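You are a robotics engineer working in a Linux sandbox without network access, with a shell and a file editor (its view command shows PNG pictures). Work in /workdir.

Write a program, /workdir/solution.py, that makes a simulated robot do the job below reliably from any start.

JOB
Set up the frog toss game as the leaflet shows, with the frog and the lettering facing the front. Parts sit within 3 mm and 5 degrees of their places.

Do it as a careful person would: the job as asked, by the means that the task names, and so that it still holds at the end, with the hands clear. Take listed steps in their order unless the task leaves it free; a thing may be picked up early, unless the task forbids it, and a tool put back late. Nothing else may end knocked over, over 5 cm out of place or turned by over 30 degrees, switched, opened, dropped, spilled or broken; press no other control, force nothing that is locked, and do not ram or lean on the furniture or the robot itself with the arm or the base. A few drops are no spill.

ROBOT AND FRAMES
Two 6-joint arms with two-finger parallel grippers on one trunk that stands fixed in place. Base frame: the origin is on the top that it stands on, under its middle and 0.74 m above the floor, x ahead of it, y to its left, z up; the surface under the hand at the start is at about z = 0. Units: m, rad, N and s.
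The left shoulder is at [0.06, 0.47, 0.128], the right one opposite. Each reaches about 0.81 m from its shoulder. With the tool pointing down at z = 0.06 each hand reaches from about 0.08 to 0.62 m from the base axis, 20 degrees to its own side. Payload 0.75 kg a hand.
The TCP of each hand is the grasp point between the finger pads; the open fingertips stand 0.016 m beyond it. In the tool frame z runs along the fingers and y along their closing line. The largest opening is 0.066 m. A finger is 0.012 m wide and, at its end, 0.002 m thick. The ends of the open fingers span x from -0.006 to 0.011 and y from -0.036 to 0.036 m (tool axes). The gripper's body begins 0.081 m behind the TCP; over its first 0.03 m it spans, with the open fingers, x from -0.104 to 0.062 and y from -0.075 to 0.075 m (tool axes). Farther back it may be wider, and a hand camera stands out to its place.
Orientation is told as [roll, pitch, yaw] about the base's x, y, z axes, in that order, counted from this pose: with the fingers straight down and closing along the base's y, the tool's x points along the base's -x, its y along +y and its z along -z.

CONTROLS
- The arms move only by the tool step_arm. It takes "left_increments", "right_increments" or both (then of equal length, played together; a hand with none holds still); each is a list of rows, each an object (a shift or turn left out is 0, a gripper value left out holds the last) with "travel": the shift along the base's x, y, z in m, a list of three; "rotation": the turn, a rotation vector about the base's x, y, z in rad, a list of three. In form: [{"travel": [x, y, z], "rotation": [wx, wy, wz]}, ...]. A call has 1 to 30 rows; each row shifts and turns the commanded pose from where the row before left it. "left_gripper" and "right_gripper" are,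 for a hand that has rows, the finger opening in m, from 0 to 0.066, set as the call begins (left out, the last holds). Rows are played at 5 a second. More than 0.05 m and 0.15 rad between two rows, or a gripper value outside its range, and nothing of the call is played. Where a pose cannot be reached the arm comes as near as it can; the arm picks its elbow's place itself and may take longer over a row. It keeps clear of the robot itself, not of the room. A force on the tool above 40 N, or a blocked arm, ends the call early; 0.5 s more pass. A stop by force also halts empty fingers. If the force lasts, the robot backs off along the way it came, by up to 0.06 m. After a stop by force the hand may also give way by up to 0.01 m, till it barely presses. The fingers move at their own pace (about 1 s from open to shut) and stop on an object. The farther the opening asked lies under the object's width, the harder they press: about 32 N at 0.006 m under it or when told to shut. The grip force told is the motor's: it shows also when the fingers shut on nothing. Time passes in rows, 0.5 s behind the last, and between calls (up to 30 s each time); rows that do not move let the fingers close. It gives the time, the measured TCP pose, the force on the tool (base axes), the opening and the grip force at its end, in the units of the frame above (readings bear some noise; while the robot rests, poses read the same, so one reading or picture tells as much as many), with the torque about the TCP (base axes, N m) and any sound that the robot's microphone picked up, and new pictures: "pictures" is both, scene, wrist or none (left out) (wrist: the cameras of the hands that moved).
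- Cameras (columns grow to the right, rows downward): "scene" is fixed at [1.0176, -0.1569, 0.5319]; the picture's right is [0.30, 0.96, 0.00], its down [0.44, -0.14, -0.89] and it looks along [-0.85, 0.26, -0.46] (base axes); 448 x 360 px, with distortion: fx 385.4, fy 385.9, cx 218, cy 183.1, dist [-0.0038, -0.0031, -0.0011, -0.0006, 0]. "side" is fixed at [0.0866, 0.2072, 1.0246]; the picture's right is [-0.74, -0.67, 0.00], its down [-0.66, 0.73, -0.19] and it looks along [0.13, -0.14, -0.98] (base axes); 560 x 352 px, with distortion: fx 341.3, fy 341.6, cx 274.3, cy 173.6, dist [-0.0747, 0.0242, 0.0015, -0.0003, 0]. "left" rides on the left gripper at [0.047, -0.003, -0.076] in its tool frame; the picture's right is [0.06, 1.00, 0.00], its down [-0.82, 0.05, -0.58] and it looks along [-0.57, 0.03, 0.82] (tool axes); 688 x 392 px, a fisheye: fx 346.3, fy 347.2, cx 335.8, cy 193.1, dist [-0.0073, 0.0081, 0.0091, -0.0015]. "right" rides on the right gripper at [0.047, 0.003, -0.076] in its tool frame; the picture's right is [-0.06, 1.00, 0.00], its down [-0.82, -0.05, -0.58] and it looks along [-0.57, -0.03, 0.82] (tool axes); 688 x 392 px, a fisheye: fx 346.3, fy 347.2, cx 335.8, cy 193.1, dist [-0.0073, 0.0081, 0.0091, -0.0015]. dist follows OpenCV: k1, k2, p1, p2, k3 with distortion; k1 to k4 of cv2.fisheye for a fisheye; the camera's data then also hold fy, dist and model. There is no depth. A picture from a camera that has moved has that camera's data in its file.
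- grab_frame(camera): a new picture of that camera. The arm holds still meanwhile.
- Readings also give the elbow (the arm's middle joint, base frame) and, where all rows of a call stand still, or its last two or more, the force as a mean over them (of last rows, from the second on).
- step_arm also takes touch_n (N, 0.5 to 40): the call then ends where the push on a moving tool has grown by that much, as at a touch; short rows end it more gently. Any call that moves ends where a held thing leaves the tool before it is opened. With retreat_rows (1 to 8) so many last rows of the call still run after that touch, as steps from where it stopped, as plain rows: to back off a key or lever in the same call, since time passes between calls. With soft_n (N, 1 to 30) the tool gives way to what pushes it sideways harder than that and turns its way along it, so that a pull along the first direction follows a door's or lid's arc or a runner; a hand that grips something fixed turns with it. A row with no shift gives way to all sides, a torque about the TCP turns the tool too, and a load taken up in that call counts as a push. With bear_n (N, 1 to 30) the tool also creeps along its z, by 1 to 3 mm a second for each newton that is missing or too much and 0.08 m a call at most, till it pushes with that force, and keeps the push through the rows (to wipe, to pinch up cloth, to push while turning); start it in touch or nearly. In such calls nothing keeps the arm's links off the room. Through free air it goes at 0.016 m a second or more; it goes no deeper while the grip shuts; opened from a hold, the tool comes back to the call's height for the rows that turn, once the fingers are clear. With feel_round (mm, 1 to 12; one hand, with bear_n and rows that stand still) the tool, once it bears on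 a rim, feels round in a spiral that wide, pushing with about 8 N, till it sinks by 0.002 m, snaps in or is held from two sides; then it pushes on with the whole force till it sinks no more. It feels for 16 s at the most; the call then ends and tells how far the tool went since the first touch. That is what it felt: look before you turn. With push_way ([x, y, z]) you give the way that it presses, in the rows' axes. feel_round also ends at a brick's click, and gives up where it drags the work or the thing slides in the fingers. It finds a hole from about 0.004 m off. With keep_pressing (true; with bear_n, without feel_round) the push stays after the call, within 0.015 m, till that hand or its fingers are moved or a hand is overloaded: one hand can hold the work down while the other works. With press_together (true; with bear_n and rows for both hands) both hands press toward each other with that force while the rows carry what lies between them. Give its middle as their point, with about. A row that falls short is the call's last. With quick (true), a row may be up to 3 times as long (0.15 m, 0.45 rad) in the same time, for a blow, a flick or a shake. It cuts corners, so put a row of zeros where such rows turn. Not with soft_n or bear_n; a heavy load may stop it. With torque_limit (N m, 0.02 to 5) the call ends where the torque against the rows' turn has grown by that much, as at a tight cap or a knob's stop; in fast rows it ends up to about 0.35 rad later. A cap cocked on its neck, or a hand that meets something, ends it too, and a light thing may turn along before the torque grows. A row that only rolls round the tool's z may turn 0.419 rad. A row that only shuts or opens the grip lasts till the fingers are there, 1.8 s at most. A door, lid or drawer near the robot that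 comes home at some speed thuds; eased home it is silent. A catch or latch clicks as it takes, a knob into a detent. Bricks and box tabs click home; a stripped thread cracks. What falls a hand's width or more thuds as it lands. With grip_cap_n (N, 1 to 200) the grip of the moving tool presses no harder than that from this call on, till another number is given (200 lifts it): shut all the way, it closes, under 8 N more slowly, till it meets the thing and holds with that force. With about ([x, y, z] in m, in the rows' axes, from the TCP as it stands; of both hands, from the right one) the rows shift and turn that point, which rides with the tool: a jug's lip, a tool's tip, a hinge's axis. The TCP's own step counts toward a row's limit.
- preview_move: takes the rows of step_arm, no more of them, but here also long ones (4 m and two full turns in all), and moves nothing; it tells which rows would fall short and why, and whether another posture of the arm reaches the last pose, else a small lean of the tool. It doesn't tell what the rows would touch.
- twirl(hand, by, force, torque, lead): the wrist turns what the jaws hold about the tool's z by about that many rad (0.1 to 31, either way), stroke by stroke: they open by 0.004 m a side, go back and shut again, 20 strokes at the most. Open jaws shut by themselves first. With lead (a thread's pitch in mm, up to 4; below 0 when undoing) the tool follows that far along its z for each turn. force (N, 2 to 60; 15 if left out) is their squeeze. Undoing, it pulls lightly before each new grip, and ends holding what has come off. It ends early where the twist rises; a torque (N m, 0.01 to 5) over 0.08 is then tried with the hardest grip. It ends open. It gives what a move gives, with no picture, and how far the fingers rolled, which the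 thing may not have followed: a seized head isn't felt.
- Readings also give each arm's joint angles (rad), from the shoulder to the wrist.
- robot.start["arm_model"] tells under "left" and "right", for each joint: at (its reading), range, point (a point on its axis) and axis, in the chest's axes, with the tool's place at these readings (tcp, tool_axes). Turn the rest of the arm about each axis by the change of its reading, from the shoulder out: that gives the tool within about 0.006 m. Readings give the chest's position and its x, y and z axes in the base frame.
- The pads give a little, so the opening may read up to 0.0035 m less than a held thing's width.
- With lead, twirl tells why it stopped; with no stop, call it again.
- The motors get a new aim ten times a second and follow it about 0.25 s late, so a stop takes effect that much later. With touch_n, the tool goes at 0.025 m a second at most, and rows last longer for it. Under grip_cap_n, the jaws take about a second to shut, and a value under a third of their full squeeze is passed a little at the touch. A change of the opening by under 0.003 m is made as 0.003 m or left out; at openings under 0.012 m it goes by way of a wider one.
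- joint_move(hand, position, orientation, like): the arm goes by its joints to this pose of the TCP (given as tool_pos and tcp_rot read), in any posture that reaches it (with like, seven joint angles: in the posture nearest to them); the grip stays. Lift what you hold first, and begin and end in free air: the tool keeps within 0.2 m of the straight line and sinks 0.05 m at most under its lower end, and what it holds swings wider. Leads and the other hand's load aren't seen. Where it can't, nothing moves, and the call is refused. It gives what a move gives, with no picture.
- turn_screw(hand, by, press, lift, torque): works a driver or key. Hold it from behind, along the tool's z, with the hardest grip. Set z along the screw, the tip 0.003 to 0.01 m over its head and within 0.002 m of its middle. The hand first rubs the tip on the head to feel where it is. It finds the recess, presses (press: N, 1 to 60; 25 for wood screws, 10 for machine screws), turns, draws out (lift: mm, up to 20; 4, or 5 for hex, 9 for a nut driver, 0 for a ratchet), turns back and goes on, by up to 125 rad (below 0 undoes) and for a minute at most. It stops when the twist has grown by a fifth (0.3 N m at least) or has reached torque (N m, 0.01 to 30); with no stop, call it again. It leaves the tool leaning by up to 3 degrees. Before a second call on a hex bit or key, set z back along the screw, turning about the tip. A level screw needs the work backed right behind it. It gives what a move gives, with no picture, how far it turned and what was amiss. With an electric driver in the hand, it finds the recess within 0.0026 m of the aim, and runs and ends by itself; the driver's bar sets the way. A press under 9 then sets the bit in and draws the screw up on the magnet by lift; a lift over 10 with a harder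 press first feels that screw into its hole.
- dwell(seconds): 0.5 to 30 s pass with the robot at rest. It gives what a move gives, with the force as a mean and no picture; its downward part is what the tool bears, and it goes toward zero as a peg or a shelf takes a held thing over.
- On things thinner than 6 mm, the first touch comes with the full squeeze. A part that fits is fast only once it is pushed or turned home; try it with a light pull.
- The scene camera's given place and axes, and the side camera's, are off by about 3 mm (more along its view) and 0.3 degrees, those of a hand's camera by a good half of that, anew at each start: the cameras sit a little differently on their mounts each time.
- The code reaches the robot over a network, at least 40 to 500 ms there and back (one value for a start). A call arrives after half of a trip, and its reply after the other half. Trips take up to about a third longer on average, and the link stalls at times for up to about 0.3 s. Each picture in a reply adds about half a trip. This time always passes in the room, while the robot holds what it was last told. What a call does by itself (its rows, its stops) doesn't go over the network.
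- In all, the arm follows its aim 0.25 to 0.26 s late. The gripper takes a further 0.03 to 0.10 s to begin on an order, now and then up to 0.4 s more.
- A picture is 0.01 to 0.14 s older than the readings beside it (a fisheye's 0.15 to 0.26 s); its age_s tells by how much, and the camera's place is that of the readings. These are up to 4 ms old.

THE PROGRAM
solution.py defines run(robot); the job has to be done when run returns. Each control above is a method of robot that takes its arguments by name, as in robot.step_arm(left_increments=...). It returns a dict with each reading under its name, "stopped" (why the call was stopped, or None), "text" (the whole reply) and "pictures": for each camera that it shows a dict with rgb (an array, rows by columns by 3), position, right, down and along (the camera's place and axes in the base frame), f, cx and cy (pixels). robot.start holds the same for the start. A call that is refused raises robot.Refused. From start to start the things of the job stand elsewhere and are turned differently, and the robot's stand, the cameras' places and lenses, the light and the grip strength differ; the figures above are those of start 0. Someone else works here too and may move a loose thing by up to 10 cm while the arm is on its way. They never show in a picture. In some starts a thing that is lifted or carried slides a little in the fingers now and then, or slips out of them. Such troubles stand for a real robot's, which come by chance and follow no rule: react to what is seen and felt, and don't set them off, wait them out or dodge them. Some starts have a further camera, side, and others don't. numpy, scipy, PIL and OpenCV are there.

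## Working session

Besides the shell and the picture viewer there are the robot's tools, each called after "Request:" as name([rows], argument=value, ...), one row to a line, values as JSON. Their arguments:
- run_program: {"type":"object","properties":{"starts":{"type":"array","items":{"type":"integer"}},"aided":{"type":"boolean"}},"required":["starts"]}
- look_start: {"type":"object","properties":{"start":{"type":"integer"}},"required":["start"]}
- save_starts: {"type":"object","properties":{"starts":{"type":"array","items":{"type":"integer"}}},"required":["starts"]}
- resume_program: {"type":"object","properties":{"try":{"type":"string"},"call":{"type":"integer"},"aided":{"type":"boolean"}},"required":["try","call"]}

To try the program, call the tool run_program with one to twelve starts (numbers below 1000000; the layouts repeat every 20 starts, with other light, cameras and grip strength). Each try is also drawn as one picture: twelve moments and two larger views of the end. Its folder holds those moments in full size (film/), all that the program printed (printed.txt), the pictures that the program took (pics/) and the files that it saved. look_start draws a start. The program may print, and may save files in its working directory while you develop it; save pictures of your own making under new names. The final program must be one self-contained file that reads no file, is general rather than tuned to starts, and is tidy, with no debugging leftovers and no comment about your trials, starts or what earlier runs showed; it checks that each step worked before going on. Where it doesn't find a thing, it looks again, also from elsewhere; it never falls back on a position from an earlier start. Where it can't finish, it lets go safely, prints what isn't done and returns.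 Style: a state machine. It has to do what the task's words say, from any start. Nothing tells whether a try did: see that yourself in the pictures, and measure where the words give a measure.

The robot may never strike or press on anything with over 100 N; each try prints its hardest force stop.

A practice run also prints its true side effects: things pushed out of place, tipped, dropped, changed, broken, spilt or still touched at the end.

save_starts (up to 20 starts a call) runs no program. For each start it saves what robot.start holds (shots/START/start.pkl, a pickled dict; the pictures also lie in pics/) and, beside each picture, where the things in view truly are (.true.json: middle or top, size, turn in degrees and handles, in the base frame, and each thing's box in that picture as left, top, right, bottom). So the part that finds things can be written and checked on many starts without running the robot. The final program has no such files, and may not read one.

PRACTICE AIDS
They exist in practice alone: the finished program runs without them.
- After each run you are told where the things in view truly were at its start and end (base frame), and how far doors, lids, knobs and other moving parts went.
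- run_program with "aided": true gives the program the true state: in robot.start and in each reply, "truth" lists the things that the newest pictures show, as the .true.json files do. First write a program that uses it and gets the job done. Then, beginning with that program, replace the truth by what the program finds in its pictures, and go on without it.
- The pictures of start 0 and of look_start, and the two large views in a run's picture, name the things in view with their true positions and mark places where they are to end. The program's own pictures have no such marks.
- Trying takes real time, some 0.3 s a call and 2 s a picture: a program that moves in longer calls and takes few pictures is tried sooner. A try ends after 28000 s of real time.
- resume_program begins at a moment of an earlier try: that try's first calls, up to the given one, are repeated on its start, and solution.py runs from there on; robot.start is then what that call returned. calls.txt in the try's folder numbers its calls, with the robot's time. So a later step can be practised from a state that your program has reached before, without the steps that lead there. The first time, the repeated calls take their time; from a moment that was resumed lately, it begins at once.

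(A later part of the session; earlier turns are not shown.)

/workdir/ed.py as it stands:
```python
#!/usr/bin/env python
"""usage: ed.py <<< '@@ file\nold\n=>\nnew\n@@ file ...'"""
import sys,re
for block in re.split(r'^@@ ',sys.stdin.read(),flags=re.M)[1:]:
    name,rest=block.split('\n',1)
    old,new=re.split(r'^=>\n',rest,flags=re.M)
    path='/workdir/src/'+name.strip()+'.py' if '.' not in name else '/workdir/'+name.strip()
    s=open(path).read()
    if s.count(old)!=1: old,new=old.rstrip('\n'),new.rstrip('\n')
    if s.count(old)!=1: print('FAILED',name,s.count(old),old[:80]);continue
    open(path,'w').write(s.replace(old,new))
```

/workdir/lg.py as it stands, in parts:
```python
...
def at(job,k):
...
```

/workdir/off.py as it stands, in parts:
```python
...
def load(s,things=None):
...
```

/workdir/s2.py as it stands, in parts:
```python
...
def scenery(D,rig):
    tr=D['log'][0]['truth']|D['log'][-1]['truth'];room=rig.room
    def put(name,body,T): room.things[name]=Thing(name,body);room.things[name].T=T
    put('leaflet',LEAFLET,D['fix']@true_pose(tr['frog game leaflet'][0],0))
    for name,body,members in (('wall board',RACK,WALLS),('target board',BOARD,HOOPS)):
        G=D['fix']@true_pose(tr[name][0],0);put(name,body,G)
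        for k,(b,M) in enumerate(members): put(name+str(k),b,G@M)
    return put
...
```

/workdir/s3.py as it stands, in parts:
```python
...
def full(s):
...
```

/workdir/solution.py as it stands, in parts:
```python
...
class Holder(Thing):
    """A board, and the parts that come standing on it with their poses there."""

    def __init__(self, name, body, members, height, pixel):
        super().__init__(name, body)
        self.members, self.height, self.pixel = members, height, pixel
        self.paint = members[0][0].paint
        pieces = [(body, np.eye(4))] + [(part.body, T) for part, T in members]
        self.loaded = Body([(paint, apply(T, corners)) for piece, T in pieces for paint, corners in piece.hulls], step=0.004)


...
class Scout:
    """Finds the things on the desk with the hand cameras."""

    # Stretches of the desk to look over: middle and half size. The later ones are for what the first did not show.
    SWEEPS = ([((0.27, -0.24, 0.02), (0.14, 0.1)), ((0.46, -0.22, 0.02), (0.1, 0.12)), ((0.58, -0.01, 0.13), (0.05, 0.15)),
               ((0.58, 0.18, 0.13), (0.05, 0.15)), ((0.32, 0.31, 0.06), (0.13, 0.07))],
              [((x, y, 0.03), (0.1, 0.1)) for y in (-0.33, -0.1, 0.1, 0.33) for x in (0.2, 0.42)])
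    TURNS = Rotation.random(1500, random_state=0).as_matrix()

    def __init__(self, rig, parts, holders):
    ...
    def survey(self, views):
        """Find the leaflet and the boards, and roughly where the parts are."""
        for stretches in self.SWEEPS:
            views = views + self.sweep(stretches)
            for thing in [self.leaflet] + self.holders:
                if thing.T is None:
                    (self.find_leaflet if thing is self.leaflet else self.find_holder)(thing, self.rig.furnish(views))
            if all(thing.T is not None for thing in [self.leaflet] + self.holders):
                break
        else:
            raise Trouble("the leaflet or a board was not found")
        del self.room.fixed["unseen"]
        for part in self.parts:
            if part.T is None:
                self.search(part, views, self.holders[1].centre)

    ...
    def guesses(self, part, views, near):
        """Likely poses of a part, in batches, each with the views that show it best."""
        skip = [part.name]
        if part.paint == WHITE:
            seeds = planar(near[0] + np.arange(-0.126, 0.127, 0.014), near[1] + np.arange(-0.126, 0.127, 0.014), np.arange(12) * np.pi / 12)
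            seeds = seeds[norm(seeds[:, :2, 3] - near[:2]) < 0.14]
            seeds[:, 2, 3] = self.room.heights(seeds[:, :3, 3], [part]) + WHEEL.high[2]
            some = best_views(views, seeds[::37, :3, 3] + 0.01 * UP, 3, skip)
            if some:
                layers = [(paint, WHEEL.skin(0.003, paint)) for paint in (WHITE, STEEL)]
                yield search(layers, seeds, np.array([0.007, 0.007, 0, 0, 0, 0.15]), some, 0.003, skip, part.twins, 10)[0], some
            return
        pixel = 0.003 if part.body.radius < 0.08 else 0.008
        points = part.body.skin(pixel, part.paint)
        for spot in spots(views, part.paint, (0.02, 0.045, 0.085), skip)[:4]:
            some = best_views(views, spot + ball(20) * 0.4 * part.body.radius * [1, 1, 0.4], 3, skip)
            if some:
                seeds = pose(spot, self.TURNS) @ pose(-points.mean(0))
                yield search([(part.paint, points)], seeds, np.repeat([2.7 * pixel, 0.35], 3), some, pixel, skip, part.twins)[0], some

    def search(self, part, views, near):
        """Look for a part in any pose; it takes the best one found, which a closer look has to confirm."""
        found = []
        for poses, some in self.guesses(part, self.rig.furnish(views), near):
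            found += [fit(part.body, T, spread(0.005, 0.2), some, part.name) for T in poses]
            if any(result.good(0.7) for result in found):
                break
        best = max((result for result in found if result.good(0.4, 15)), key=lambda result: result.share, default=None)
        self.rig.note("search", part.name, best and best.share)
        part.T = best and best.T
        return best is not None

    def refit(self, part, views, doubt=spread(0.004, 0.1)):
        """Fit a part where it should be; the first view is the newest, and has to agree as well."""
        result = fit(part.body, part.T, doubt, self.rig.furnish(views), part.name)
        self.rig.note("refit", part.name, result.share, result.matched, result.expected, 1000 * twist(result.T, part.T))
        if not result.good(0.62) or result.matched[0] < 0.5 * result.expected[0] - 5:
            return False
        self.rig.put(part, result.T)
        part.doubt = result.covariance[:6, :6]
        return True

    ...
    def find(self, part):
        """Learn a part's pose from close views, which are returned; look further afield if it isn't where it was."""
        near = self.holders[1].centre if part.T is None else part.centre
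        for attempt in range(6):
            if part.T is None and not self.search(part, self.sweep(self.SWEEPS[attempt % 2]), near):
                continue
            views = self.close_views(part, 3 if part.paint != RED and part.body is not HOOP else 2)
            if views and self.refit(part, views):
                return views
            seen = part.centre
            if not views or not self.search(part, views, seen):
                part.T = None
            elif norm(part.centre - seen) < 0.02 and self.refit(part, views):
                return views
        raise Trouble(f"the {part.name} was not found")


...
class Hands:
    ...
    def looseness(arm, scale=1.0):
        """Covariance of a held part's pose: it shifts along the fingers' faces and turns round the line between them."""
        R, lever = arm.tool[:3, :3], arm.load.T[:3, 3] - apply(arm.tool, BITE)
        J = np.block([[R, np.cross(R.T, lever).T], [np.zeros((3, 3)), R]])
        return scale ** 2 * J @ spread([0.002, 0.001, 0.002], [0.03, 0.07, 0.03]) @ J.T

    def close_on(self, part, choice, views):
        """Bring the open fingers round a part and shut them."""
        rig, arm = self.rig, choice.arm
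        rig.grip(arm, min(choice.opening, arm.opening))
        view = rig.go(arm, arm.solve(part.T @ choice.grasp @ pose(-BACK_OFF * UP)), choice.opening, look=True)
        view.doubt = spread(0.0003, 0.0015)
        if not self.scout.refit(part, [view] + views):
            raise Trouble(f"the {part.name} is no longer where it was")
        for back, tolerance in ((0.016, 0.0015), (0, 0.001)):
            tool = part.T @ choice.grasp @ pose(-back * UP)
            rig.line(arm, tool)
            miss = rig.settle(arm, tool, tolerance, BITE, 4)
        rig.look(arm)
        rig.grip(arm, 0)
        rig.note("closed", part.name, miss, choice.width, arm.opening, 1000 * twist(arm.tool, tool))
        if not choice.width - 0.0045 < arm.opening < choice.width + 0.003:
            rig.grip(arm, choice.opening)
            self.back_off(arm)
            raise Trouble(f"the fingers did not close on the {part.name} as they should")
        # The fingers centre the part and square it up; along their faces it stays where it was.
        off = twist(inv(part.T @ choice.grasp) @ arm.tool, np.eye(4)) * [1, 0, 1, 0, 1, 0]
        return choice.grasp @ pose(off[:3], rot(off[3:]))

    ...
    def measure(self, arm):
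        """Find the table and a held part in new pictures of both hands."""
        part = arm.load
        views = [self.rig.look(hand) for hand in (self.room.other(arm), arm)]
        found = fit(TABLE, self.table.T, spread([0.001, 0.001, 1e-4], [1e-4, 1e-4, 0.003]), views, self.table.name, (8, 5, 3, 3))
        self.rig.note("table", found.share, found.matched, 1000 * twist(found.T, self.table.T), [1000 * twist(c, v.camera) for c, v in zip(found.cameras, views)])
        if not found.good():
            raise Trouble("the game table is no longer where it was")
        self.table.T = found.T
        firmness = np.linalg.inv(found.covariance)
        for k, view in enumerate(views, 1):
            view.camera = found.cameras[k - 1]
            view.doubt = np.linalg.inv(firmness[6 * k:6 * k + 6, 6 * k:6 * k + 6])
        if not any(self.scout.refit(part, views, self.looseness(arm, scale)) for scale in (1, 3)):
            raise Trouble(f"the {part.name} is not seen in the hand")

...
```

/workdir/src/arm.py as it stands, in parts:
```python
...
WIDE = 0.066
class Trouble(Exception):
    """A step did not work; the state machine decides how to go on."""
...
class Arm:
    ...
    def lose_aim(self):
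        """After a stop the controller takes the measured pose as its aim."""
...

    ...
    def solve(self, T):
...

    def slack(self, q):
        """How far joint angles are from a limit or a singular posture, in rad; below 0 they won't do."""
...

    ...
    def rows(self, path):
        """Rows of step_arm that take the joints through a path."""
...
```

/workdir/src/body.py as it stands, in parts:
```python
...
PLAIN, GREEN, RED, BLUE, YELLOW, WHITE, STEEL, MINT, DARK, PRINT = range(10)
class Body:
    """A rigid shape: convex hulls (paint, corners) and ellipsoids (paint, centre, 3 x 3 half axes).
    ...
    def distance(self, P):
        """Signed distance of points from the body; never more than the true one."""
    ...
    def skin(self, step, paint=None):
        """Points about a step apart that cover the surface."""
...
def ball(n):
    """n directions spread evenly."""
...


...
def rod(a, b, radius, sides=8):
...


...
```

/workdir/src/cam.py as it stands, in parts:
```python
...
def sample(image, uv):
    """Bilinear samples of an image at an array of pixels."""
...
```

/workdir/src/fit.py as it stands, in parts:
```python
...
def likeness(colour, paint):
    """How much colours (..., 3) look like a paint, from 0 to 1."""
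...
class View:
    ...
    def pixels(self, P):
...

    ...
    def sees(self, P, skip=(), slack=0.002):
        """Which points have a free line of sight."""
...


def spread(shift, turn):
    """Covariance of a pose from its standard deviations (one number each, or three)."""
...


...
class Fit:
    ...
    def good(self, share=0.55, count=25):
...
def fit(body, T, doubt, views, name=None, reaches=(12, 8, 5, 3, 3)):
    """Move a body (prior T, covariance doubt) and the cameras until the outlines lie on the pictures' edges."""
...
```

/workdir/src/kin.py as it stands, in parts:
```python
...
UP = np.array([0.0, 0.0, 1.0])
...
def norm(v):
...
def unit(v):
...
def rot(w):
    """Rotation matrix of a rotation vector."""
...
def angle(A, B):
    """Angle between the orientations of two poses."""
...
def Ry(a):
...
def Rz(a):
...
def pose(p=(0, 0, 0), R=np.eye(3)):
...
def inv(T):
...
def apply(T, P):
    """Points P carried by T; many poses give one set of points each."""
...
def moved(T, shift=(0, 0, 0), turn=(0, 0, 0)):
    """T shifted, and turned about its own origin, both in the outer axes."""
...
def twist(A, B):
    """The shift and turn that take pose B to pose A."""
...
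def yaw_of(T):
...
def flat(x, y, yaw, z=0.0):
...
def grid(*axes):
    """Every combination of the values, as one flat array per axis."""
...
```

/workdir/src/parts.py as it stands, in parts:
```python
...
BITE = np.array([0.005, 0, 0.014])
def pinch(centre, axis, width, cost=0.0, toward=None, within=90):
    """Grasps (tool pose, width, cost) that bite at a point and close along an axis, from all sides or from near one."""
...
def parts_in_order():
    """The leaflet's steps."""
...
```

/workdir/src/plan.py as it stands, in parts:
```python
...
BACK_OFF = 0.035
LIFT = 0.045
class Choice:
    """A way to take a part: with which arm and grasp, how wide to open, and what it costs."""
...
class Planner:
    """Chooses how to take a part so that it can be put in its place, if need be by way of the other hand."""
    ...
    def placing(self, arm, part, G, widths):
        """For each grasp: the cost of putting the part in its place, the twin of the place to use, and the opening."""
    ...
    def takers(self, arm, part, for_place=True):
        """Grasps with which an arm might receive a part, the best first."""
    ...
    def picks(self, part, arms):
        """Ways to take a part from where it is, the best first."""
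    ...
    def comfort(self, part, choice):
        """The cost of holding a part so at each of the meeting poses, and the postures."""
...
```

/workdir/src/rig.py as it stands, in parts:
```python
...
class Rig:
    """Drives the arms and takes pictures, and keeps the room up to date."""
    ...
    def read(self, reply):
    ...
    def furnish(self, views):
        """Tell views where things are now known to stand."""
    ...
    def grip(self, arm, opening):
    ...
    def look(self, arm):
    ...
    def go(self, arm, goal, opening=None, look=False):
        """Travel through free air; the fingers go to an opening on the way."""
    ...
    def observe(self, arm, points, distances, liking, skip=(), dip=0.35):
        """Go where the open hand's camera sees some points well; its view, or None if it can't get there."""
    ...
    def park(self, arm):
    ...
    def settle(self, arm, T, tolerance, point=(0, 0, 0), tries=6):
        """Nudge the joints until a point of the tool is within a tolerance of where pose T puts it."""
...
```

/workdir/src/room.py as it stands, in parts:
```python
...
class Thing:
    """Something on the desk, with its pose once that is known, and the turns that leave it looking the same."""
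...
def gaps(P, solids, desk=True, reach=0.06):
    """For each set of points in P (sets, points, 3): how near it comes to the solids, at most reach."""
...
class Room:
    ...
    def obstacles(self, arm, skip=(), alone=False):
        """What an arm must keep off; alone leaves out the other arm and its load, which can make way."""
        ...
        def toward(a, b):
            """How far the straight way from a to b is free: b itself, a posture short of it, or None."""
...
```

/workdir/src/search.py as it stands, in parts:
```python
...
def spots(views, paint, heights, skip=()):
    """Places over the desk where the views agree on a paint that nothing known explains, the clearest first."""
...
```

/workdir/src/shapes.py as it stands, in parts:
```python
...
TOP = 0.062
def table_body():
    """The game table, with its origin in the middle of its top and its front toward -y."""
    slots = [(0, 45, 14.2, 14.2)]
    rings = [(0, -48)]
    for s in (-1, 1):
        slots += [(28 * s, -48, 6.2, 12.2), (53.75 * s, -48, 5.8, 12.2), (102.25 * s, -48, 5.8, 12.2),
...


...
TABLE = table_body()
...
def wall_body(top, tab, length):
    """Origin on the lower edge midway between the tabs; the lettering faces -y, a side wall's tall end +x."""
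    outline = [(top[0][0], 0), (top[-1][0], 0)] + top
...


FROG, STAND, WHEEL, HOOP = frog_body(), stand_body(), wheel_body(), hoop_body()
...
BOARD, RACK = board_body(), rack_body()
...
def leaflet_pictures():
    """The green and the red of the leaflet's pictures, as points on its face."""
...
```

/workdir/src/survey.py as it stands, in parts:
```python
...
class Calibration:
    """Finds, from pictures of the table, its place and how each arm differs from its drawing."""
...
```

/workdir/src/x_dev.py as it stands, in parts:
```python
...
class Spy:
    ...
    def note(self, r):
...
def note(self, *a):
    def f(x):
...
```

```bash
cd /workdir && cp -r src /tmp/src_016 && ./ed.py <<'E'
@@ shapes
FORE_ARM = Body([(DARK, rod((0, 0, -20), (0, 0, 335), 42))])
=>
FORE_ARM = Body([(DARK, rod((0, 0, -20), (0, 0, 335), 58, 12))])
@@ shapes
LEAFLET = Body([(PRINT, np.array([(x, y, z) for x in (-210, 210) for y, z in ((-96.5, 0), (96.5, 0), (57, 265))]) / 1000)], step=0.01)
=>
LEAFLET = Body([(PRINT, np.array([(x, y, z) for x in (-210, 210) for y, z in ((-96.5, 0), (96.5, 0), (57, 265))]) / 1000)], step=0.01)


@@ shapes
BACK = wall_body([(32.75 * k, (129, 126.6, 119.6, 107.4, 90)[abs(k)]) for k in range(-4, 5)], 70, 30)
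=>
BACK = wall_body([(32.75 * k, (129, 126.6, 119.6, 107.4, 90)[abs(k)]) for k in range(-4, 5)], 70, 30)
LETTERING = np.stack(grid(np.arange(-60, 61, 3), [0], np.arange(40, 110, 3)), 1) / 1000
@@ fit
        self.share = self.matched.sum() / max(self.expected.sum(), 1)
=>
        self.share = self.matched.sum() / max(self.expected.sum(), 1)
        self.merit = 2 * self.matched.sum() - self.expected.sum()
@@ arm
class Arm:
=>
class TableMoved(Trouble):
    """The pictures don't show the game table where it stood."""


class Arm:
@@ room
        self.T = None

    @property
    def points(self):
=>
        self.T, self.last_seen = None, None

    def lose(self):
        if self.T is not None:
            self.T, self.last_seen = None, self.centre

    @property
    def points(self):
@@ room
    def heights(self, P, skip=()):
=>
    def could_lie(self, thing, T):
        """Whether a thing in a pose would rest on something, without being inside it or in its very place."""
        P = apply(T, thing.points)
        solids = [(t.body, t.T) for t in self.things.values() if t.T is not None and t is not thing]
        gap = gaps(P[:, None], solids)
        return gap.min() < 0.03 and np.mean(gap < -0.004) < 0.25 and np.mean(gap < 0.001) < 0.7

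    def heights(self, P, skip=()):
@@ rig
            reply = self.robot.step_arm(**order, **options)
            self.read(reply)
            if reply["stopped"] or "out of reach" in reply["text"]:
                for arm in paths:
                    arm.lose_aim()
                raise Trouble(reply["stopped"] or "a pose was out of reach")
        return [self.view(arm, reply["pictures"][arm.side]["rgb"]) for arm in paths] if look else None
=>
            reply = self.robot.step_arm(**order)
            self.read(reply)
            self.check(reply, paths)
        return [self.view(arm, reply["pictures"][arm.side]["rgb"]) for arm in paths] if look else None

    def check(self, reply, moving):
        """Raise Trouble if a move was cut short or a hand has lost its part."""
        trouble = reply["stopped"] or ("a pose was out of reach" if "out of reach" in reply["text"] else "")
        if trouble:
            for arm in moving:
                arm.lose_aim()
        for arm in self.arms:
            if arm.load and (f"{arm.side} hand): the held thing left" in trouble or arm.opening < min(0.001, arm.width - 0.004)):
                part, arm.load, arm.aim_known = arm.load, None, False
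                part.lose()
                raise Trouble(f"the {part.name} slipped out of the {arm.side} hand")
        if trouble:
            raise Trouble(trouble)
@@ rig
    def drive(self, paths, grips=None, rest=0, look=False, **options):
=>
    def drive(self, paths, grips=None, look=False):
@@ rig
max(map(len, rows.values())) + rest + 2 * look)
=>
max(map(len, rows.values())) + 2 * look)
@@ rig
    def line(self, arm, T, pace=0.008, **options):
=>
    def line(self, arm, T, pace=0.008):
@@ rig
        return self.drive({arm: path}, **options)
=>
        self.drive({arm: path})
@@ parts
    grasps += [g for s in (-1, 1) for g in pinch((24 * s, 0, 9), X, 8, 1) + pinch((24 * s, 0, 8), Y, 14, 0.8)]
=>
    for s in (-1, 1):
        grasps += pinch((24 * s, 0, 9), X, 8, 1) + pinch((24 * s, 0, 8), Y, 14, 0.8) + pinch((16.4 * s, 0, 32.3), (s, 0, 1), 7.6, 1.2)
@@ parts
    return grasps + [g for s in (-1, 1) for g in pinch((s * tab, 0, -8), X, length, 2, Z, 90)]
=>
    # A wall that lies flat can only be taken by a tab, or across its edges where it is low enough.
    for s in (-1, 1):
        grasps += pinch((s * tab, 0, -8), X, length, 2, Z, 90)
        if height(-28) < 58:
            grasps += pinch((-28, 0, height(-28) / 2), (-0.145, 0, 1), height(-28) + 0.8, 1, s * Y, 30)
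    return grasps
@@ parts
        self.place, self.seated = None, False
=>
        self.place, self.seated, self.untouched = None, False, True
@@ parts
        self.grasps, self.widths, self.costs = G[clear], widths[clear], costs[clear]
=>
        self.grasps, self.widths, self.costs = G[clear], widths[clear], costs[clear]

    def sits_in(self, place):
        """Whether the part is in a place, well within what the job allows. The wheel may have spun."""
        twin = min(self.twins, key=lambda twin: angle(self.T, place @ twin))
        miss = apply(self.T, self.feet) - apply(place @ twin, self.feet)
        miss[:, 2] = np.maximum(miss[:, 2], 0)
        return norm(miss).max() < 0.0024 and (self.body is WHEEL or angle(self.T, place @ twin) < 0.06)
@@ plan
    def __init__(self, arm, grasp, width, opening, cost):
        self.arm, self.grasp, self.width, self.opening, self.cost = arm, grasp, width, opening, cost
=>
    def __init__(self, arm, grasp, width, opening, cost=0.0):
        self.arm, self.grasp, self.width, self.opening, self.cost = arm, grasp, width, opening, cost
@@ plan
        return min(found, key=lambda option: option[1], default=None)
=>
        return min(found, key=lambda option: option[1], default=None)

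    def showing(self, part, choice):
        """A posture that holds a part out in free air, where the other hand can look at it; or None."""
        costs, Q = self.comfort(part, choice)
        order = np.argsort(costs + 0.5 * norm((Q - choice.arm.goal) * choice.arm.LEVER))[:100]
        free = np.isfinite(costs[order]) & (self.room.gap(choice.arm, Q[order], alone=True) > 0.04)
        return Q[order[free][0]] if free.any() else None

    def resting_place(self, arm):
        """A tool pose that sets the held part on a free stretch of the desk, as flat as can be; or None."""
        part = arm.load
        turns = np.vstack([Rz(np.arange(12) * np.pi / 6) @ part.T[:3, :3], self.meetings[:424, :3, :3]])
        x, y = grid(np.arange(0.2, 0.5, 0.06), np.arange(-0.4, 0.45, 0.05))
        T = pose(np.stack([x, y, 0 * x], 1)[:, None], turns[None]) @ pose(-part.weight_at)
        T[..., 2, 3] = 0.001 - (turns @ part.body.corners.T)[:, 2].min(1)
        T = T.reshape(-1, 4, 4)
        tools = T @ arm.grasp
        Q = arm.solve(np.stack([tools, tools @ pose(-BACK_OFF * UP), moved(tools, LIFT * UP)]))
        able = np.flatnonzero((arm.slack(Q).min(0) > 0.1) & (np.abs(Q - Q[0]).max((0, 2)) < 0.7) & (tools[:, 2, 2] < -0.5))
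        order = able[np.argsort(apply(T[able], part.weight_at)[:, 2] + 0.1 * np.abs(np.hypot(*T[able, :2, 3].T) - 0.4))]
        for some in np.array_split(order, len(order) // 50 + 1) if len(order) else ():
            free = gaps(apply(T[some], part.points), self.room.obstacles(arm, alone=True), desk=False) > 0.04
            free &= self.room.gap(arm, Q[0, some], min(arm.width + 0.012, WIDE), alone=True, loaded=False) > 0.004
            if free.any():
                return tools[some[free][0]]
        return None
E
cat > src/scout.py <<'E'


# ---------------------------------------------------------------- finding things

def best_views(views, P, count, skip=()):
    rated = [view.sees(P, skip).mean() / (0.15 + norm(view.camera[:3, 3] - P.mean(0))) for view in views]
    return [views[k] for k in np.argsort(rated)[::-1][:count] if rated[k] > 0.3]


def planar(xs, ys, yaws, z=0.0):
    x, y, yaw = grid(xs, ys, yaws)
    return pose(np.stack([x, y, np.full(len(x), z)], 1), Rz(yaw))


def looseness(arm):
    """Covariance of a held part's pose: it shifts along the fingers' faces and turns round the line between them."""
    R, lever = arm.tool[:3, :3], arm.load.T[:3, 3] - apply(arm.tool, BITE)
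    J = np.block([[R, np.cross(R.T, lever).T], [np.zeros((3, 3)), R]])
    return J @ spread([0.002, 0.001, 0.002], [0.03, 0.07, 0.03]) @ J.T


class Holder(Thing):
    """A board, and the parts that come standing on it with their poses there."""

    def __init__(self, name, body, slots, height, pixel):
        super().__init__(name, body)
        self.slots, self.height, self.pixel = slots, height, pixel
        self.paint = slots[0][0].paint

    @property
    def members(self):
        return [(part, T) for part, T in self.slots if part.untouched]

    def loaded(self):
        pieces = [(self.body, np.eye(4))] + [(part.body, T) for part, T in self.members]
        return Body([(paint, apply(T, corners)) for piece, T in pieces for paint, corners in piece.hulls], step=0.004)


def holders_of(parts):
    hoops = [part for part in parts if part.body is HOOP]
    walls = [part for part in parts if part.paint == RED]
    return [Holder("wall board", RACK, [(wall, flat(x, 0, np.pi / 2, 0.0268)) for wall, x in zip(walls, (-0.05, 0, 0.05))], 0.06, 0.008),
            Holder("target board", BOARD, [(hoop, flat(0.0425, y, 0, 0.023)) for hoop, y in zip(hoops, (0.005, 0.09))], 0.05, 0.004)]


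class Scout:
    """Finds the things on the desk with the hand cameras."""

    # Stretches of the desk to look over: middle and half size.
    FIRST_LOOK = [((0.27, -0.24, 0.02), (0.14, 0.1)), ((0.46, -0.22, 0.02), (0.1, 0.12)), ((0.58, -0.01, 0.13), (0.05, 0.15)),
                  ((0.58, 0.18, 0.13), (0.05, 0.15)), ((0.32, 0.31, 0.06), (0.13, 0.07))]
    EVERYWHERE = [((x, y, 0.03), (0.1, 0.1)) for y in (-0.36, -0.12, 0.12, 0.36) for x in (0.18, 0.42)]
    TURNS = Rotation.random(1500, random_state=0).as_matrix()

    def __init__(self, rig, parts, holders):
        self.rig, self.room, self.parts, self.holders = rig, rig.room, parts, holders
        self.table, self.leaflet = self.room.things["game table"], self.room.things["leaflet"]

    # Taking pictures

    def free_arms(self, point):
        return sorted((arm for arm in self.rig.arms if not arm.load), key=lambda arm: norm(arm.shoulder - point))

    def sweep(self, stretches):
        views, lean = [], 0.3 * self.room.random.normal(size=3) * (stretches is not self.FIRST_LOOK)
        for (x, y, z), (a, b) in stretches:
            points = np.stack(grid(np.linspace(x - a, x + a, 4), np.linspace(y - b, y + b, 4), [z]), 1)
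            wanted = 1.5 * unit([-1, 0, 0.7]) if z > 0.1 else UP + lean
            for arm in self.free_arms(points.mean(0)):
                view = self.rig.observe(arm, points, (0.3, 0.36), lambda toward, Q: toward @ wanted)
                if view:
                    views.append(view)
                    break
        return views

    def look_round(self, points, reach, count, liking, skip=()):
        """Pictures of some points from different sides, the newest first; liking rates the directions."""
        views, used = [], []

        def with_novelty(toward, Q):
            return liking(toward) + (1.2 * np.minimum(norm(toward[:, None] - used).min(1), 1) if used else 0)

        for arm in self.free_arms(points.mean(0)):
            while len(views) < count:
                view = self.rig.observe(arm, points, (reach, reach + 0.04), with_novelty, skip)
                if view is None:
                    break
                views.insert(0, view)
                used.append(unit(view.camera[:3, 3] - points.mean(0)))
        return views

    def look_down_on(self, spot, size):
        points = np.stack(grid(*(np.linspace(c - size, c + size, 5) for c in spot[:2]), [0]), 1)
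        points[:, 2] = np.minimum(self.room.heights(points), 0.15) + 0.015
        lean = 0.3 * self.room.random.normal(size=3)
        return self.look_round(points, 0.2 + size, 3, lambda toward: 4 * np.minimum(toward[:, 2], 0.85) + toward @ lean)

    def close_views(self, part, whim=0.0):
        """Pictures of a part from near by, of a wall from before its faces; whim varies the choice."""
        lean = whim * self.room.random.normal(size=3)

        def liking(toward):
            facing = np.minimum(np.abs(toward @ part.T[:3, 1]), 0.6) if part.paint == RED else 0
            return np.minimum(toward[:, 2], 0.7) + 2.5 * facing + toward @ lean

        return self.look_round(apply(part.T, part.points), 0.115 + part.body.radius, 2 if part.paint == RED else 3, liking, [part])

    # The table, the leaflet and the boards

    def survey(self, views):
        """Find the leaflet and the boards, and roughly where the parts are."""
        for stretches in (self.FIRST_LOOK, self.EVERYWHERE):
            views = views + self.sweep(stretches)
            for thing in [self.leaflet] + self.holders:
                if thing.T is None:
                    (self.find_leaflet if thing is self.leaflet else self.find_holder)(thing, self.rig.furnish(views))
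            if all(thing.T is not None for thing in [self.leaflet] + self.holders):
                break
        else:
            raise Trouble("the leaflet or a board was not found")
        del self.room.fixed["unseen"]
        for part in self.parts:
            if part.T is None:
                part.last_seen = self.holders[1].centre
                self.search(part, views, part.last_seen)

    def find_leaflet(self, leaflet, views):
        views = best_views(views, np.stack(grid([0.55, 0.62], np.linspace(-0.15, 0.3, 6), [0.06, 0.16]), 1), 6)
        seeds = planar(np.arange(0.48, 0.8, 0.03), np.arange(-0.25, 0.4, 0.03), np.radians(np.arange(-130, -49, 10)))
        poses, scores = search(leaflet_pictures(), seeds, np.array([0.015, 0.015, 0, 0, 0, 0.08]), views, 0.008, count=3)
        if scores[0] > 5e-4:
            leaflet.T = poses[0]

    def find_holder(self, holder, views):
        """Search pictures for a board with the parts that still stand on it."""
        points = np.vstack([apply(T, part.body.skin(holder.pixel, holder.paint)) for part, T in holder.members])
        middle, near, loaded = points.mean(0) * [1, 1, 0], np.arange(-0.06, 0.061, 0.02), holder.loaded()
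        for view in views:
            for thing in [holder] + [part for part, _ in holder.members]:
                view.room.pop(thing.name, None)
        for spot in spots(views, holder.paint, [holder.height])[:8]:
            some = best_views(views, spot + ball(20) * [0.07, 0.07, 0.02], 4)
            if not some:
                continue
            seeds = planar(spot[0] + near, spot[1] + near, np.arange(24) * np.pi / 12) @ pose(-middle)
            poses = search([(holder.paint, points)], seeds, np.array([0.012, 0.012, 0, 0, 0, 0.13]), some, holder.pixel, count=4)[0]
            poses = [*poses, *(poses @ pose(middle, Rz(np.pi)) @ pose(-middle))]
            best = max((fit(loaded, T, spread([0.01, 0.01, 0.001], [0.005, 0.005, 0.1]), some) for T in poses), key=lambda f: f.share)
            self.rig.note("holder", holder.name, best.share)
            if best.good(0.62):
                holder.T = best.T
                for part, T in holder.members:
                    part.T = holder.T @ T
                return True
        return False

    def put_table(self, T):
        for part in self.parts:
            if part.seated:
                part.T = T @ inv(self.table.T) @ part.T
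        self.table.T = T

    def find_table(self):
        """Find the game table anew after it has been moved."""
        views = self.look_down_on(self.table.centre, 0.12)
        for view in views:
            view.room = view.robot
        for view in views:
            T = search_table(view, self.table.centre, 0.6)
            if T is not None:
                self.put_table(fit(TABLE, flat(*T[:2, 3], yaw_of(T), TOP), spread([0.01, 0.01, 1e-4], [1e-4, 1e-4, 0.05]), views).T)
                return
        raise TableMoved("the game table was not found")

    def anchor(self, views):
        """Correct the cameras' poses, and the table's, by what pictures show of the table."""
        doubt = spread([0.001, 0.001, 1e-4], [1e-4, 1e-4, 0.003])
        found = fit(TABLE, self.table.T, doubt, self.rig.furnish(views), self.table.name, (8, 5, 3, 3))
        self.rig.note("table", found.share, found.matched, 1000 * twist(found.T, self.table.T))
        if not found.good():
            raise TableMoved("the game table is no longer where it was")
        self.put_table(found.T)
        firmness = np.linalg.inv(found.covariance)
        for k, view in enumerate(views, 1):
            view.camera = found.cameras[k - 1]
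            view.doubt = np.linalg.inv(firmness[6 * k:6 * k + 6, 6 * k:6 * k + 6])
        return views

    # The parts

    def guesses(self, part, views, near):
        """Likely poses of a part, in batches, each with the views that show it best."""
        skip, arm = [part.name], self.rig.holder(part)
        pixel = 0.003 if part.body.radius < 0.08 else 0.008
        layers = [(paint, part.body.skin(pixel, paint)) for paint in ((WHITE, STEEL) if part.body is WHEEL else [part.paint])]
        if arm:
            x, z, turn = grid(*[np.array([-4, 0, 4]) * pixel] * 2, np.arange(-12, 12) * np.pi / 12)
            seeds = arm.tool @ pose(BITE + np.stack([x, 0 * x, z], 1), Ry(turn)) @ pose(-BITE) @ inv(arm.grasp)
            yield [part.T, *search(layers, seeds, np.repeat([1.5 * pixel, 0.15], 3), views, pixel, skip, part.twins)[0]], views
        elif part.body is WHEEL:
            round_it = np.arange(-0.126, 0.127, 0.014)
            for middle in [near] + sorted((np.array(m) for m, _ in self.EVERYWHERE), key=lambda m: norm(m - near)):
                seeds = planar(middle[0] + round_it, middle[1] + round_it, np.arange(12) * np.pi / 12)
                seeds[:, 2, 3] = self.room.heights(seeds[:, :3, 3], [part]) + WHEEL.high[2]
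                seeds = seeds[seeds[:, 2, 3] < 0.13]
                some = best_views(views, seeds[::37, :3, 3] + 0.01 * UP, 3, skip) if len(seeds) else []
                if some:
                    yield search(layers, seeds, np.array([0.007, 0.007, 0.002, 0.1, 0.1, 0.15]), some, pixel, skip, part.twins, 10)[0], some
        else:
            places = spots(views, part.paint, (0.012, 0.03, 0.05, 0.072, 0.1), skip)
            for spot in places[:2] + sorted(places[2:10], key=lambda spot: norm((spot - near)[:2]))[:4]:
                some = best_views(views, spot + ball(20) * 0.4 * part.body.radius * [1, 1, 0.3], 3, skip)
                if some:
                    seeds = pose(spot, self.TURNS) @ pose(-layers[0][1].mean(0))
                    yield search(layers, seeds, np.repeat([2.7 * pixel, 0.35], 3), some, pixel, skip, part.twins)[0], some

    def search(self, part, views, near=None):
        """Look for a part in any pose; it takes the best one found, which a closer look has to confirm."""
        found, arm = [], self.rig.holder(part)
        for poses, some in self.guesses(part, self.rig.furnish(views), near):
            for T in poses:
                result = fit(part.body, T, spread(0.005, 0.2), some, part.name)
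                if part.body.distance(apply(inv(result.T) @ arm.tool, BITE[None])) < 0.008 if arm else self.room.could_lie(part, result.T):
                    found.append(result)
            if any(result.good(0.7, 50) for result in found):
                break
        best = max((result for result in found if result.good(0.55 if arm else 0.42, 20)), key=lambda result: result.merit, default=None)
        self.rig.note("search", part.name, best and [best.share, best.matched, 1000 * apply(best.T, part.body.middle), 10 * best.T[2, :3]])
        if best:
            self.rig.put(part, best.T)
        return best is not None

    def refit(self, part, views, doubt=None, share=0.62):
        """Fit a part where it should be; the first view is the newest, and has to agree as well."""
        arm = self.rig.holder(part)
        doubt = doubt if doubt is not None else looseness(arm) if arm else spread(0.004, 0.1)
        result = fit(part.body, part.T, doubt, self.rig.furnish(views), part.name)
        if result.share < 0.78:
            wider = fit(part.body, part.T, 9 * doubt, views, part.name, (24, 16, 12, 8, 5, 3, 3))
            result = wider if wider.share > result.share + 0.05 and wider.merit > result.merit else result
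        self.rig.note("refit", part.name, result.share, result.matched, result.expected, 1000 * twist(result.T, part.T))
        if not result.good(share) or result.matched[0] < (share - 0.12) * result.expected[0] - 5:
            return False
        self.rig.put(part, result.T)
        if part.body is BACK and self.front_showing(part, views) < -20:
            self.rig.put(part, part.T @ pose(R=Rz(np.pi)))
        return True

    def front_showing(self, part, views):
        """Above 0 if the pictures show the back wall's lettering on its front or none on its back, else below."""
        vote = 0
        for view in views:
            side = unit(apply(inv(part.T), view.camera[:3, 3]) - LETTERING.mean(0))[1]
            if abs(side) > 0.3:
                P = apply(part.T, LETTERING + 0.0046 * np.sign(side) * Y)
                colours = sample(view.rgb, view.pixels(P[view.sees(P, [part.name])]))
                yellow, red = (np.count_nonzero(likeness(colours, paint) > 0.5) for paint in (YELLOW, RED))
                self.rig.note("lettering", side, yellow, red, len(colours))
                vote -= np.sign(side) * (yellow - 0.1 * red) * (yellow + red > 0.5 * len(LETTERING))
        return vote

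    def look_for(self, part, attempt):
        """Look for a part that isn't where it was: round that place and all over the desk by turns."""
        views = self.sweep(self.EVERYWHERE) if attempt % 3 == 2 else self.look_down_on(part.last_seen, 0.06 + part.body.radius)
        boards = [holder for holder in self.holders if part in dict(holder.members)]
        return bool(views) and (any(self.find_holder(board, views) for board in boards) or self.search(part, views, part.last_seen))

    def find(self, part):
        """Learn a part's pose from close views, which are returned; look further afield if it isn't where it was."""
        for attempt in range(6):
            if part.T is None and not self.look_for(part, attempt):
                continue
            views, seen = self.close_views(part, 0.4 * (attempt > 0)), part.centre
            if views and TABLE.distance(apply(inv(self.table.T), seen[None])) < part.body.radius and seen[2] > TOP:
                self.anchor(views)
            share = 0.62 - 0.02 * attempt
            if views and self.refit(part, views, share=share):
                return views
            boarded = any(part in dict(holder.members) for holder in self.holders) and attempt == 0
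            if views and not boarded and self.search(part, views, seen):
                if norm(part.centre - seen) < 0.02 and self.refit(part, views, share=share):
                    return views
            elif not self.rig.holder(part):
                part.lose()
        raise Trouble(f"the {part.name} was not found")
E
cat > src/hands.py <<'E'


# ---------------------------------------------------------------- taking parts and putting them in

class Hands:
    """The moves that touch a part."""

    def __init__(self, rig, scout):
        self.rig, self.room, self.scout, self.table = rig, rig.room, scout, scout.table

    def reach_for(self, part, choice):
        """Bring the open fingers before a part, and return the hand's view from there."""
        rig, arm = self.rig, choice.arm
        rig.grip(arm, min(choice.opening, arm.opening))
        view = rig.go(arm, arm.solve(part.T @ choice.grasp @ pose(-BACK_OFF * UP)), choice.opening, look=True)
        view.doubt = spread(0.0003, 0.0015)
        return view

    def close_on(self, part, choice):
        """Move the fingers round a part and shut them; returns the grasp that they then have."""
        rig, arm = self.rig, choice.arm
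        G = part.T @ choice.grasp
        for back, tolerance in ((0.016, 0.0015), (0, 0.001)):
            rig.line(arm, G @ pose(-back * UP))
            miss = rig.settle(arm, G @ pose(-back * UP), tolerance, BITE, 4)
        rig.grip(arm, 0)
        rig.note("closed", part.name, miss, choice.width, arm.opening, 1000 * twist(arm.tool, G))
        if not choice.width - 0.0045 < arm.opening < choice.width + 0.003:
            rig.grip(arm, choice.opening)
            self.back_off(arm)
            raise Trouble(f"the fingers did not close on the {part.name} as they should")
        # The fingers centre the part and square it up; along their faces it stays where it was.
        off = twist(inv(G) @ arm.tool, np.eye(4)) * [1, 0, 1, 0, 1, 0]
        return choice.grasp @ pose(off[:3], rot(off[3:]))

    def take(self, part, choice):
        """Take a part from where it lies, or from the other hand."""
        arm, giver = choice.arm, self.room.other(choice.arm)
        arm.grasp, arm.width = self.close_on(part, choice), choice.width
        arm.load, part.untouched = part, False
        if giver.load:
            self.release(giver, min(giver.width + 0.012, WIDE))
        else:
            self.rig.line(arm, moved(arm.at(arm.goal), LIFT * UP), 0.005)

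    def release(self, arm, opening):
        arm.load = None
        self.rig.grip(arm, opening)
        self.back_off(arm)

    def back_off(self, arm):
        self.rig.line(arm, arm.at(arm.goal) @ pose(-BACK_OFF * UP))

    def clear(self, arm, distance=0.04):
        """Draw a hand out into free air: up with a part, else backward, or any way that brings it no nearer to anything."""
        start = arm.at(arm.goal)
        first = UP if arm.load else -start[:3, 2]
        least = min(self.room.gap(arm, arm.goal)[0], 0.02) - 0.001
        for way in [first, *sorted(ball(30), key=lambda way: -way @ (first + UP))[:15]]:
            Q = arm.solve(moved(np.array([start] * 5), np.outer(np.linspace(0.2, 1, 5) * distance, way)))
            if self.room.gap(arm, Q).min() >= least:
                try:
                    return self.rig.line(arm, moved(start, distance * way), 0.005)
                except NoWay:
                    continue

    def set_down(self, arm, tool):
        self.rig.go(arm, arm.solve(moved(tool, LIFT * UP)))
        self.rig.line(arm, tool, 0.004)
        self.release(arm, min(arm.width + 0.012, WIDE))

    def both_views(self, arm):
        return self.scout.anchor([self.rig.look(hand) for hand in (self.room.other(arm), arm)])

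    def measure(self, arm):
        """Find the table and a held part in new pictures of both hands."""
        part, views = arm.load, self.both_views(arm)
        if not (self.scout.refit(part, views) or self.scout.search(part, views) and self.scout.refit(part, views, share=0.56)):
            raise Trouble(f"the {part.name} is not seen in the hand")

    def watch(self, arm, T, whim):
        """Bring the other hand's camera where it sees the table and the foot of a held part on its way to pose T."""
        part = arm.load
        points = apply(moved(T, (part.depth + 0.003) * UP), part.body.skin(0.007))
        points = points[points[:, 2] < TOP + 0.06]
        points = points[::1 + len(points) // 400]
        cloth = apply(self.table.T, TABLE.cloth[::7] + 0.003 * UP)
        cloth = cloth[np.argsort(norm(cloth - T[:3, 3]))[:250]][::250 // min(250, len(points) // 2)]
        own = unit((arm.tool @ arm.mount)[:3, 3] - T[:3, 3])
        reach, lean = 0.115 + 0.6 * part.body.radius, whim * self.room.random.normal(size=3)

        def liking(toward, Q):
            return norm(np.cross(toward, own)) - 1.5 * np.abs(toward[:, 2] - 0.6) - np.abs(np.abs(toward @ T[:3, 1]) - 0.65) + toward @ lean

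        self.rig.observe(self.room.other(arm), np.vstack([points, cloth]), reach + np.array([0, 0.04, 0.09]), liking, [part], 0.5)

    def insert(self, arm, twin):
        """Lower a part until it is in. The same stroke is repeated, each time aimed off by what it last missed."""
        rig, part = self.rig, arm.load
        aim_off, stray = np.zeros(6), np.zeros(3)
        feet = pose(part.feet.mean(0))

        def place():
            return moved(self.table.T @ part.place @ twin, stray)

        def tool(height):
            return moved(place() @ feet, aim_off[:3] + height * UP, aim_off[3:]) @ inv(feet) @ arm.grasp

        def heights():
            return (apply(part.T, part.feet) - apply(place(), part.feet))[:, 2]

        def show(tag):
            miss = (apply(part.T, part.feet) - apply(place(), part.feet)) @ self.table.T[:3, :3]
            rig.note(tag, 1000 * miss.ravel(), 1000 * twist(part.T, place())[3:], "F", arm.force)

        self.measure(arm)
        show("above")
        # Every joint comes in from the same side each time, so that its friction holds it back alike.
        run_up = arm.solve(moved(tool(part.depth + 0.01), self.table.T[:3, :3] @ part.lead_in / 3)) - arm.solve(tool(part.depth + 0.004))
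        run_up = np.copysign(np.maximum(np.abs(run_up), 0.005), run_up)
        for attempt in range(10):
            low = 0.005 if attempt == 0 else -0.006
            if attempt:
                rig.line(arm, moved(arm.at(arm.goal), (part.depth + 0.003 - height) * UP), 0.004)
            start = arm.solve(tool(part.depth + 0.004 + max(low, 0)))
            rig.drive({arm: [*np.linspace(arm.goal, start + run_up, 4)[1:], start + run_up, start + run_up / 2, start]})
            height = part.depth + low
            rig.line(arm, tool(height), 0.002)
            self.measure(arm)
            show("probe")
            if heights().max() < part.depth - 0.003:
                break
            miss = twist(part.T @ feet, moved(place() @ feet, height * UP))
            touching = heights().min() < part.depth + 0.0007
            aim_off -= miss * ([0.7, 0.7, 0, 0, 0, 0.7] if touching else [0.8, 0.8, 1, 0.8, 0.8, 0.8])
            if norm(aim_off[:3]) > 0.02 or norm(aim_off[3:]) > 0.15:
                raise Trouble(f"the {part.name} does not follow the hand")
            if attempt > 1 and touching and norm(miss[:2]) < 0.0008:
                # It stands where the pictures say it should go in, so feel round that place.
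                stray = 0.0012 * Rz(2.4 * attempt)[0]
        else:
            raise Trouble(f"the {part.name} did not go in")
        rig.line(arm, tool(-0.002), 0.002)
        self.measure(arm)
        show("down")
        if heights().max() > part.depth - 0.006:
            raise Trouble(f"the {part.name} did not go down")
E
cat > src/job.py <<'E'


# ---------------------------------------------------------------- the job, as a state machine

class Job:
    """Each state is a method that returns the next one; any trouble leads to recover."""

    PATIENCE = 12
    AWKWARD = 6

    def __init__(self, robot):
        self.parts = parts_in_order()
        self.table, holders = Thing("game table", TABLE), holders_of(self.parts)
        self.rig = Rig(robot, [self.table, Thing("leaflet", LEAFLET), *holders, *self.parts])
        self.scout = Scout(self.rig, self.parts, holders)
        self.planner = Planner(self.rig.room)
        self.hands = Hands(self.rig, self.scout)
        self.part, self.views, self.twin, self.opening = None, [], None, None
        self.stage, self.trouble, self.troubles, self.picks, self.misses, self.inspections = self.calibrate, None, 0, 0, 0, 0

    def run(self):
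        state = self.calibrate
        while state:
            self.rig.note("STATE", state.__name__, self.part and self.part.name)
            try:
                state = state()
            except (Trouble, self.rig.robot.Refused, np.linalg.LinAlgError) as trouble:
                print("Trouble:", trouble)
                self.rig.note("TROUBLE", trouble)
                self.trouble, state = trouble, self.recover

    @property
    def arm(self):
        """The arm that holds the part in work, if any does."""
        return self.rig.holder(self.part)

    def in_place(self, part):
        """Whether a part sits in one of the places that are free for it, which it then keeps."""
        for place in self.free_places(part):
            if part.sits_in(self.table.T @ place):
                part.place, part.seated = place, True
        return part.seated

    def free_places(self, part):
        return [place for place in part.places if not any(other.seated and other.place is place for other in self.parts)]

    def can_place(self):
        """Whether the hand that holds the part should put it in; notes which way round, and how wide to open."""
        arm = self.arm
        cost, twin, self.opening = (a[0] for a in self.planner.placing(arm, self.part, arm.grasp[None], np.array([arm.width])))
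        self.twin = self.part.twins[twin]
        self.rig.note("placing", cost)
        return cost < self.AWKWARD + self.picks and self.misses < 2

    def calibrate(self):
        self.views = Calibration(self.rig).run()
        return self.survey

    def survey(self):
        self.stage = self.survey
        self.scout.survey(self.views)
        return self.choose

    def choose(self):
        """Turn to the first step that isn't done; of two like parts the first goes to the farther place."""
        self.part = part = next((part for part in self.parts if not part.seated), None)
        self.stage, self.troubles, self.picks = self.find, 0, 0
        if part is None:
            return self.inspect
        start = part.last_seen if part.T is None else part.centre
        part.place = max(self.free_places(part), key=lambda place: norm(apply(self.table.T, place[:3, 3]) - start))
        return self.find

    def find(self):
        self.views = self.scout.find(self.part)
        if self.arm:
            return self.carry if self.can_place() else self.pick
        return self.choose if self.in_place(self.part) else self.pick

    def pick(self):
        """Take the part from where it lies, or from the hand that offers it."""
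        part = self.part
        self.picks += 1
        if self.picks > self.PATIENCE:
            return self.give_up
        for choice in self.planner.picks(part, self.scout.free_arms(part.centre)):
            self.rig.note("choice", choice.arm.side, choice.width, choice.opening, choice.cost, 1000 * apply(choice.grasp, BITE), choice.grasp[:3, 2])
            try:
                view = self.hands.reach_for(part, choice)
                break
            except NoWay:
                continue
        else:
            raise Trouble(f"there is no way to take the {part.name}")
        # Should this grasp fail, others are tried before it is again.
        part.costs[norm(apply(part.grasps, BITE) - apply(choice.grasp, BITE)) < 0.001] += 0.2
        part.costs[np.abs(part.grasps - choice.grasp).max((1, 2)) < 1e-6] += 0.5
        if not self.scout.refit(part, [view] + self.views, spread(0.004, 0.1), 0.62 - 0.01 * self.troubles):
            raise Trouble(f"the {part.name} is no longer where it was")
        self.hands.take(part, choice)
        self.misses = 0
        if not self.scout.refit(part, [self.rig.look(self.arm)], share=0.55):
            self.hands.clear(self.arm, part.body.radius)
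            return self.offer
        return self.carry

    def carry(self):
        if not self.can_place():
            return self.offer
        arm, part = self.arm, self.part
        above = moved(self.table.T @ pose(part.lead_in) @ part.place @ self.twin, (part.depth + 0.02) * UP)
        self.misses += 1
        self.rig.go(arm, arm.solve(above @ arm.grasp))
        return self.insert

    def offer(self):
        """Hold the part out for the other hand to look at, and to take if need be."""
        arm, part, planner = self.arm, self.part, self.planner
        giver, other = Choice(arm, arm.grasp, arm.width, arm.width), self.rig.room.other(arm)
        meeting = planner.meeting(part, giver, planner.takers(other, part)) or planner.meeting(part, giver, planner.takers(other, part, False))
        posture = meeting[0] if meeting else planner.showing(part, giver)
        if posture is None:
            raise Trouble(f"there is no room to hold out the {part.name}")
        self.rig.go(arm, posture)
        return self.find

    def insert(self):
        self.hands.watch(self.arm, self.table.T @ self.part.place @ self.twin, 0.4 * (self.troubles > 0))
        self.hands.insert(self.arm, self.twin)
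        return self.release

    def release(self):
        """Let go and check the step; in doubt, look at the part more closely."""
        arm, part = self.arm, self.part
        self.hands.release(arm, self.opening)
        seen = self.scout.refit(part, self.hands.both_views(arm), spread(0.002, 0.03))
        self.rig.note("placed", part.name, 1000 * twist(part.T, self.table.T @ part.place @ self.twin))
        return self.choose if seen and self.in_place(part) else self.find

    def set_down(self):
        tool = self.planner.resting_place(self.arm)
        if tool is None:
            raise Trouble(f"there is no room to set down the {self.part.name}")
        self.hands.set_down(self.arm, tool)
        return self.find

    def inspect(self):
        """Look over the finished game; a part that isn't seen in its place is taken up again."""
        self.stage = self.inspect
        self.inspections += 1
        points = np.vstack([apply(part.T, part.points[::8]) for part in self.parts])
        front = -self.table.T[:3, 1]
        views = self.scout.anchor(self.scout.look_round(points, 0.25, 3, lambda toward: 2 * np.minimum(toward[:, 2], 0.75) + 0.5 * toward @ front, self.parts))
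        for part in self.parts:
            part.seated = False
            if self.scout.refit(part, best_views(views, apply(part.T, part.points), 3, [part.name]) or views, spread(0.002, 0.03)):
                self.in_place(part)
        if all(part.seated for part in self.parts):
            return self.finish
        self.part = next(part for part in self.parts if not part.seated)
        return self.choose

    def find_table(self):
        self.scout.find_table()
        return self.carry if self.arm else self.stage

    def recover(self):
        """Draw the hands clear, then look again at what the trouble concerned."""
        self.troubles += 1
        if self.troubles > self.PATIENCE:
            return self.give_up
        lost = self.part is not None and self.part.T is None
        for arm in sorted(self.rig.arms, key=lambda arm: arm.load is not None):
            if self.rig.room.gap(arm, arm.goal)[0] < 0.02 or lost and not arm.aim_known:
                self.hands.clear(arm, 0.07 if lost else 0.04)
        if isinstance(self.trouble, TableMoved):
            return self.find_table
        if self.arm:
            return self.set_down if self.troubles % 5 == 0 else self.offer
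        return self.stage

    def give_up(self):
        """Lay down what is held, and say what is left to do."""
        for step in (self.set_down, lambda: self.hands.release(self.arm, WIDE)):
            try:
                if self.arm:
                    step()
            except (Trouble, self.rig.robot.Refused) as trouble:
                print("Trouble:", trouble)
        print("Not done:", ", ".join(part.name for part in self.parts if not part.seated) or "the last look over the game")
        return self.withdraw

    def finish(self):
        print("The frog toss game is set up.")
        return self.withdraw

    def withdraw(self):
        for arm in self.rig.arms:
            try:
                self.rig.park(arm)
            except (Trouble, self.rig.robot.Refused) as trouble:
                print("Trouble:", trouble)


def run(robot):
    Job(robot).run()
E
./ed.py <<'E'
@@ rig
    def put(self, thing, T):
        """Take note of a thing's pose, also in the hand that holds it."""
        thing.T = T
        for arm in self.arms:
            if arm.load is thing:
                arm.grasp = inv(T) @ arm.tool
=>
    def holder(self, thing):
        """The arm that holds a thing, or None."""
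        return next((arm for arm in self.arms if arm.load and arm.load is thing), None)

    def put(self, thing, T):
        """Take note of a thing's pose, also in the hand that holds it."""
        thing.T, arm = T, self.holder(thing)
        if arm:
            arm.grasp = inv(T) @ arm.tool
@@ survey
def search_table(view):
    """Where a view shows the game table, or None."""
    x, y, yaw = grid(np.arange(0.1, 0.5, 0.04), np.arange(-0.12, 0.26, 0.04), np.arange(24) * np.pi / 12)
    seeds = pose(np.stack([x, y, np.full(len(x), TOP)], 1), Rz(yaw))
=>
def search_table(view, near=(0.28, 0.06), share=0.8):
    """Where a view shows the game table, or None."""
    round_it = np.arange(-0.18, 0.19, 0.04)
    seeds = planar(near[0] + round_it, near[1] + round_it, np.arange(24) * np.pi / 12, TOP)
@@ survey
    return best.T if best.good(0.8, 100) else None
=>
    return best.T if best.good(share, 100) else None
@@ scout
def planar(xs, ys, yaws, z=0.0):
    x, y, yaw = grid(xs, ys, yaws)
    return pose(np.stack([x, y, np.full(len(x), z)], 1), Rz(yaw))


def looseness(arm):
=>
def looseness(arm):
@@ kin
    return [a.ravel() for a in np.meshgrid(*axes, indexing="ij")]
=>
    return [a.ravel() for a in np.meshgrid(*axes, indexing="ij")]


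def planar(xs, ys, yaws, z=0.0):
    """Upright poses at every combination of the values."""
    x, y, yaw = grid(xs, ys, yaws)
    return pose(np.stack([x, y, np.full(len(x), z)], 1), Rz(yaw))
E
```

```text
(no output)
```

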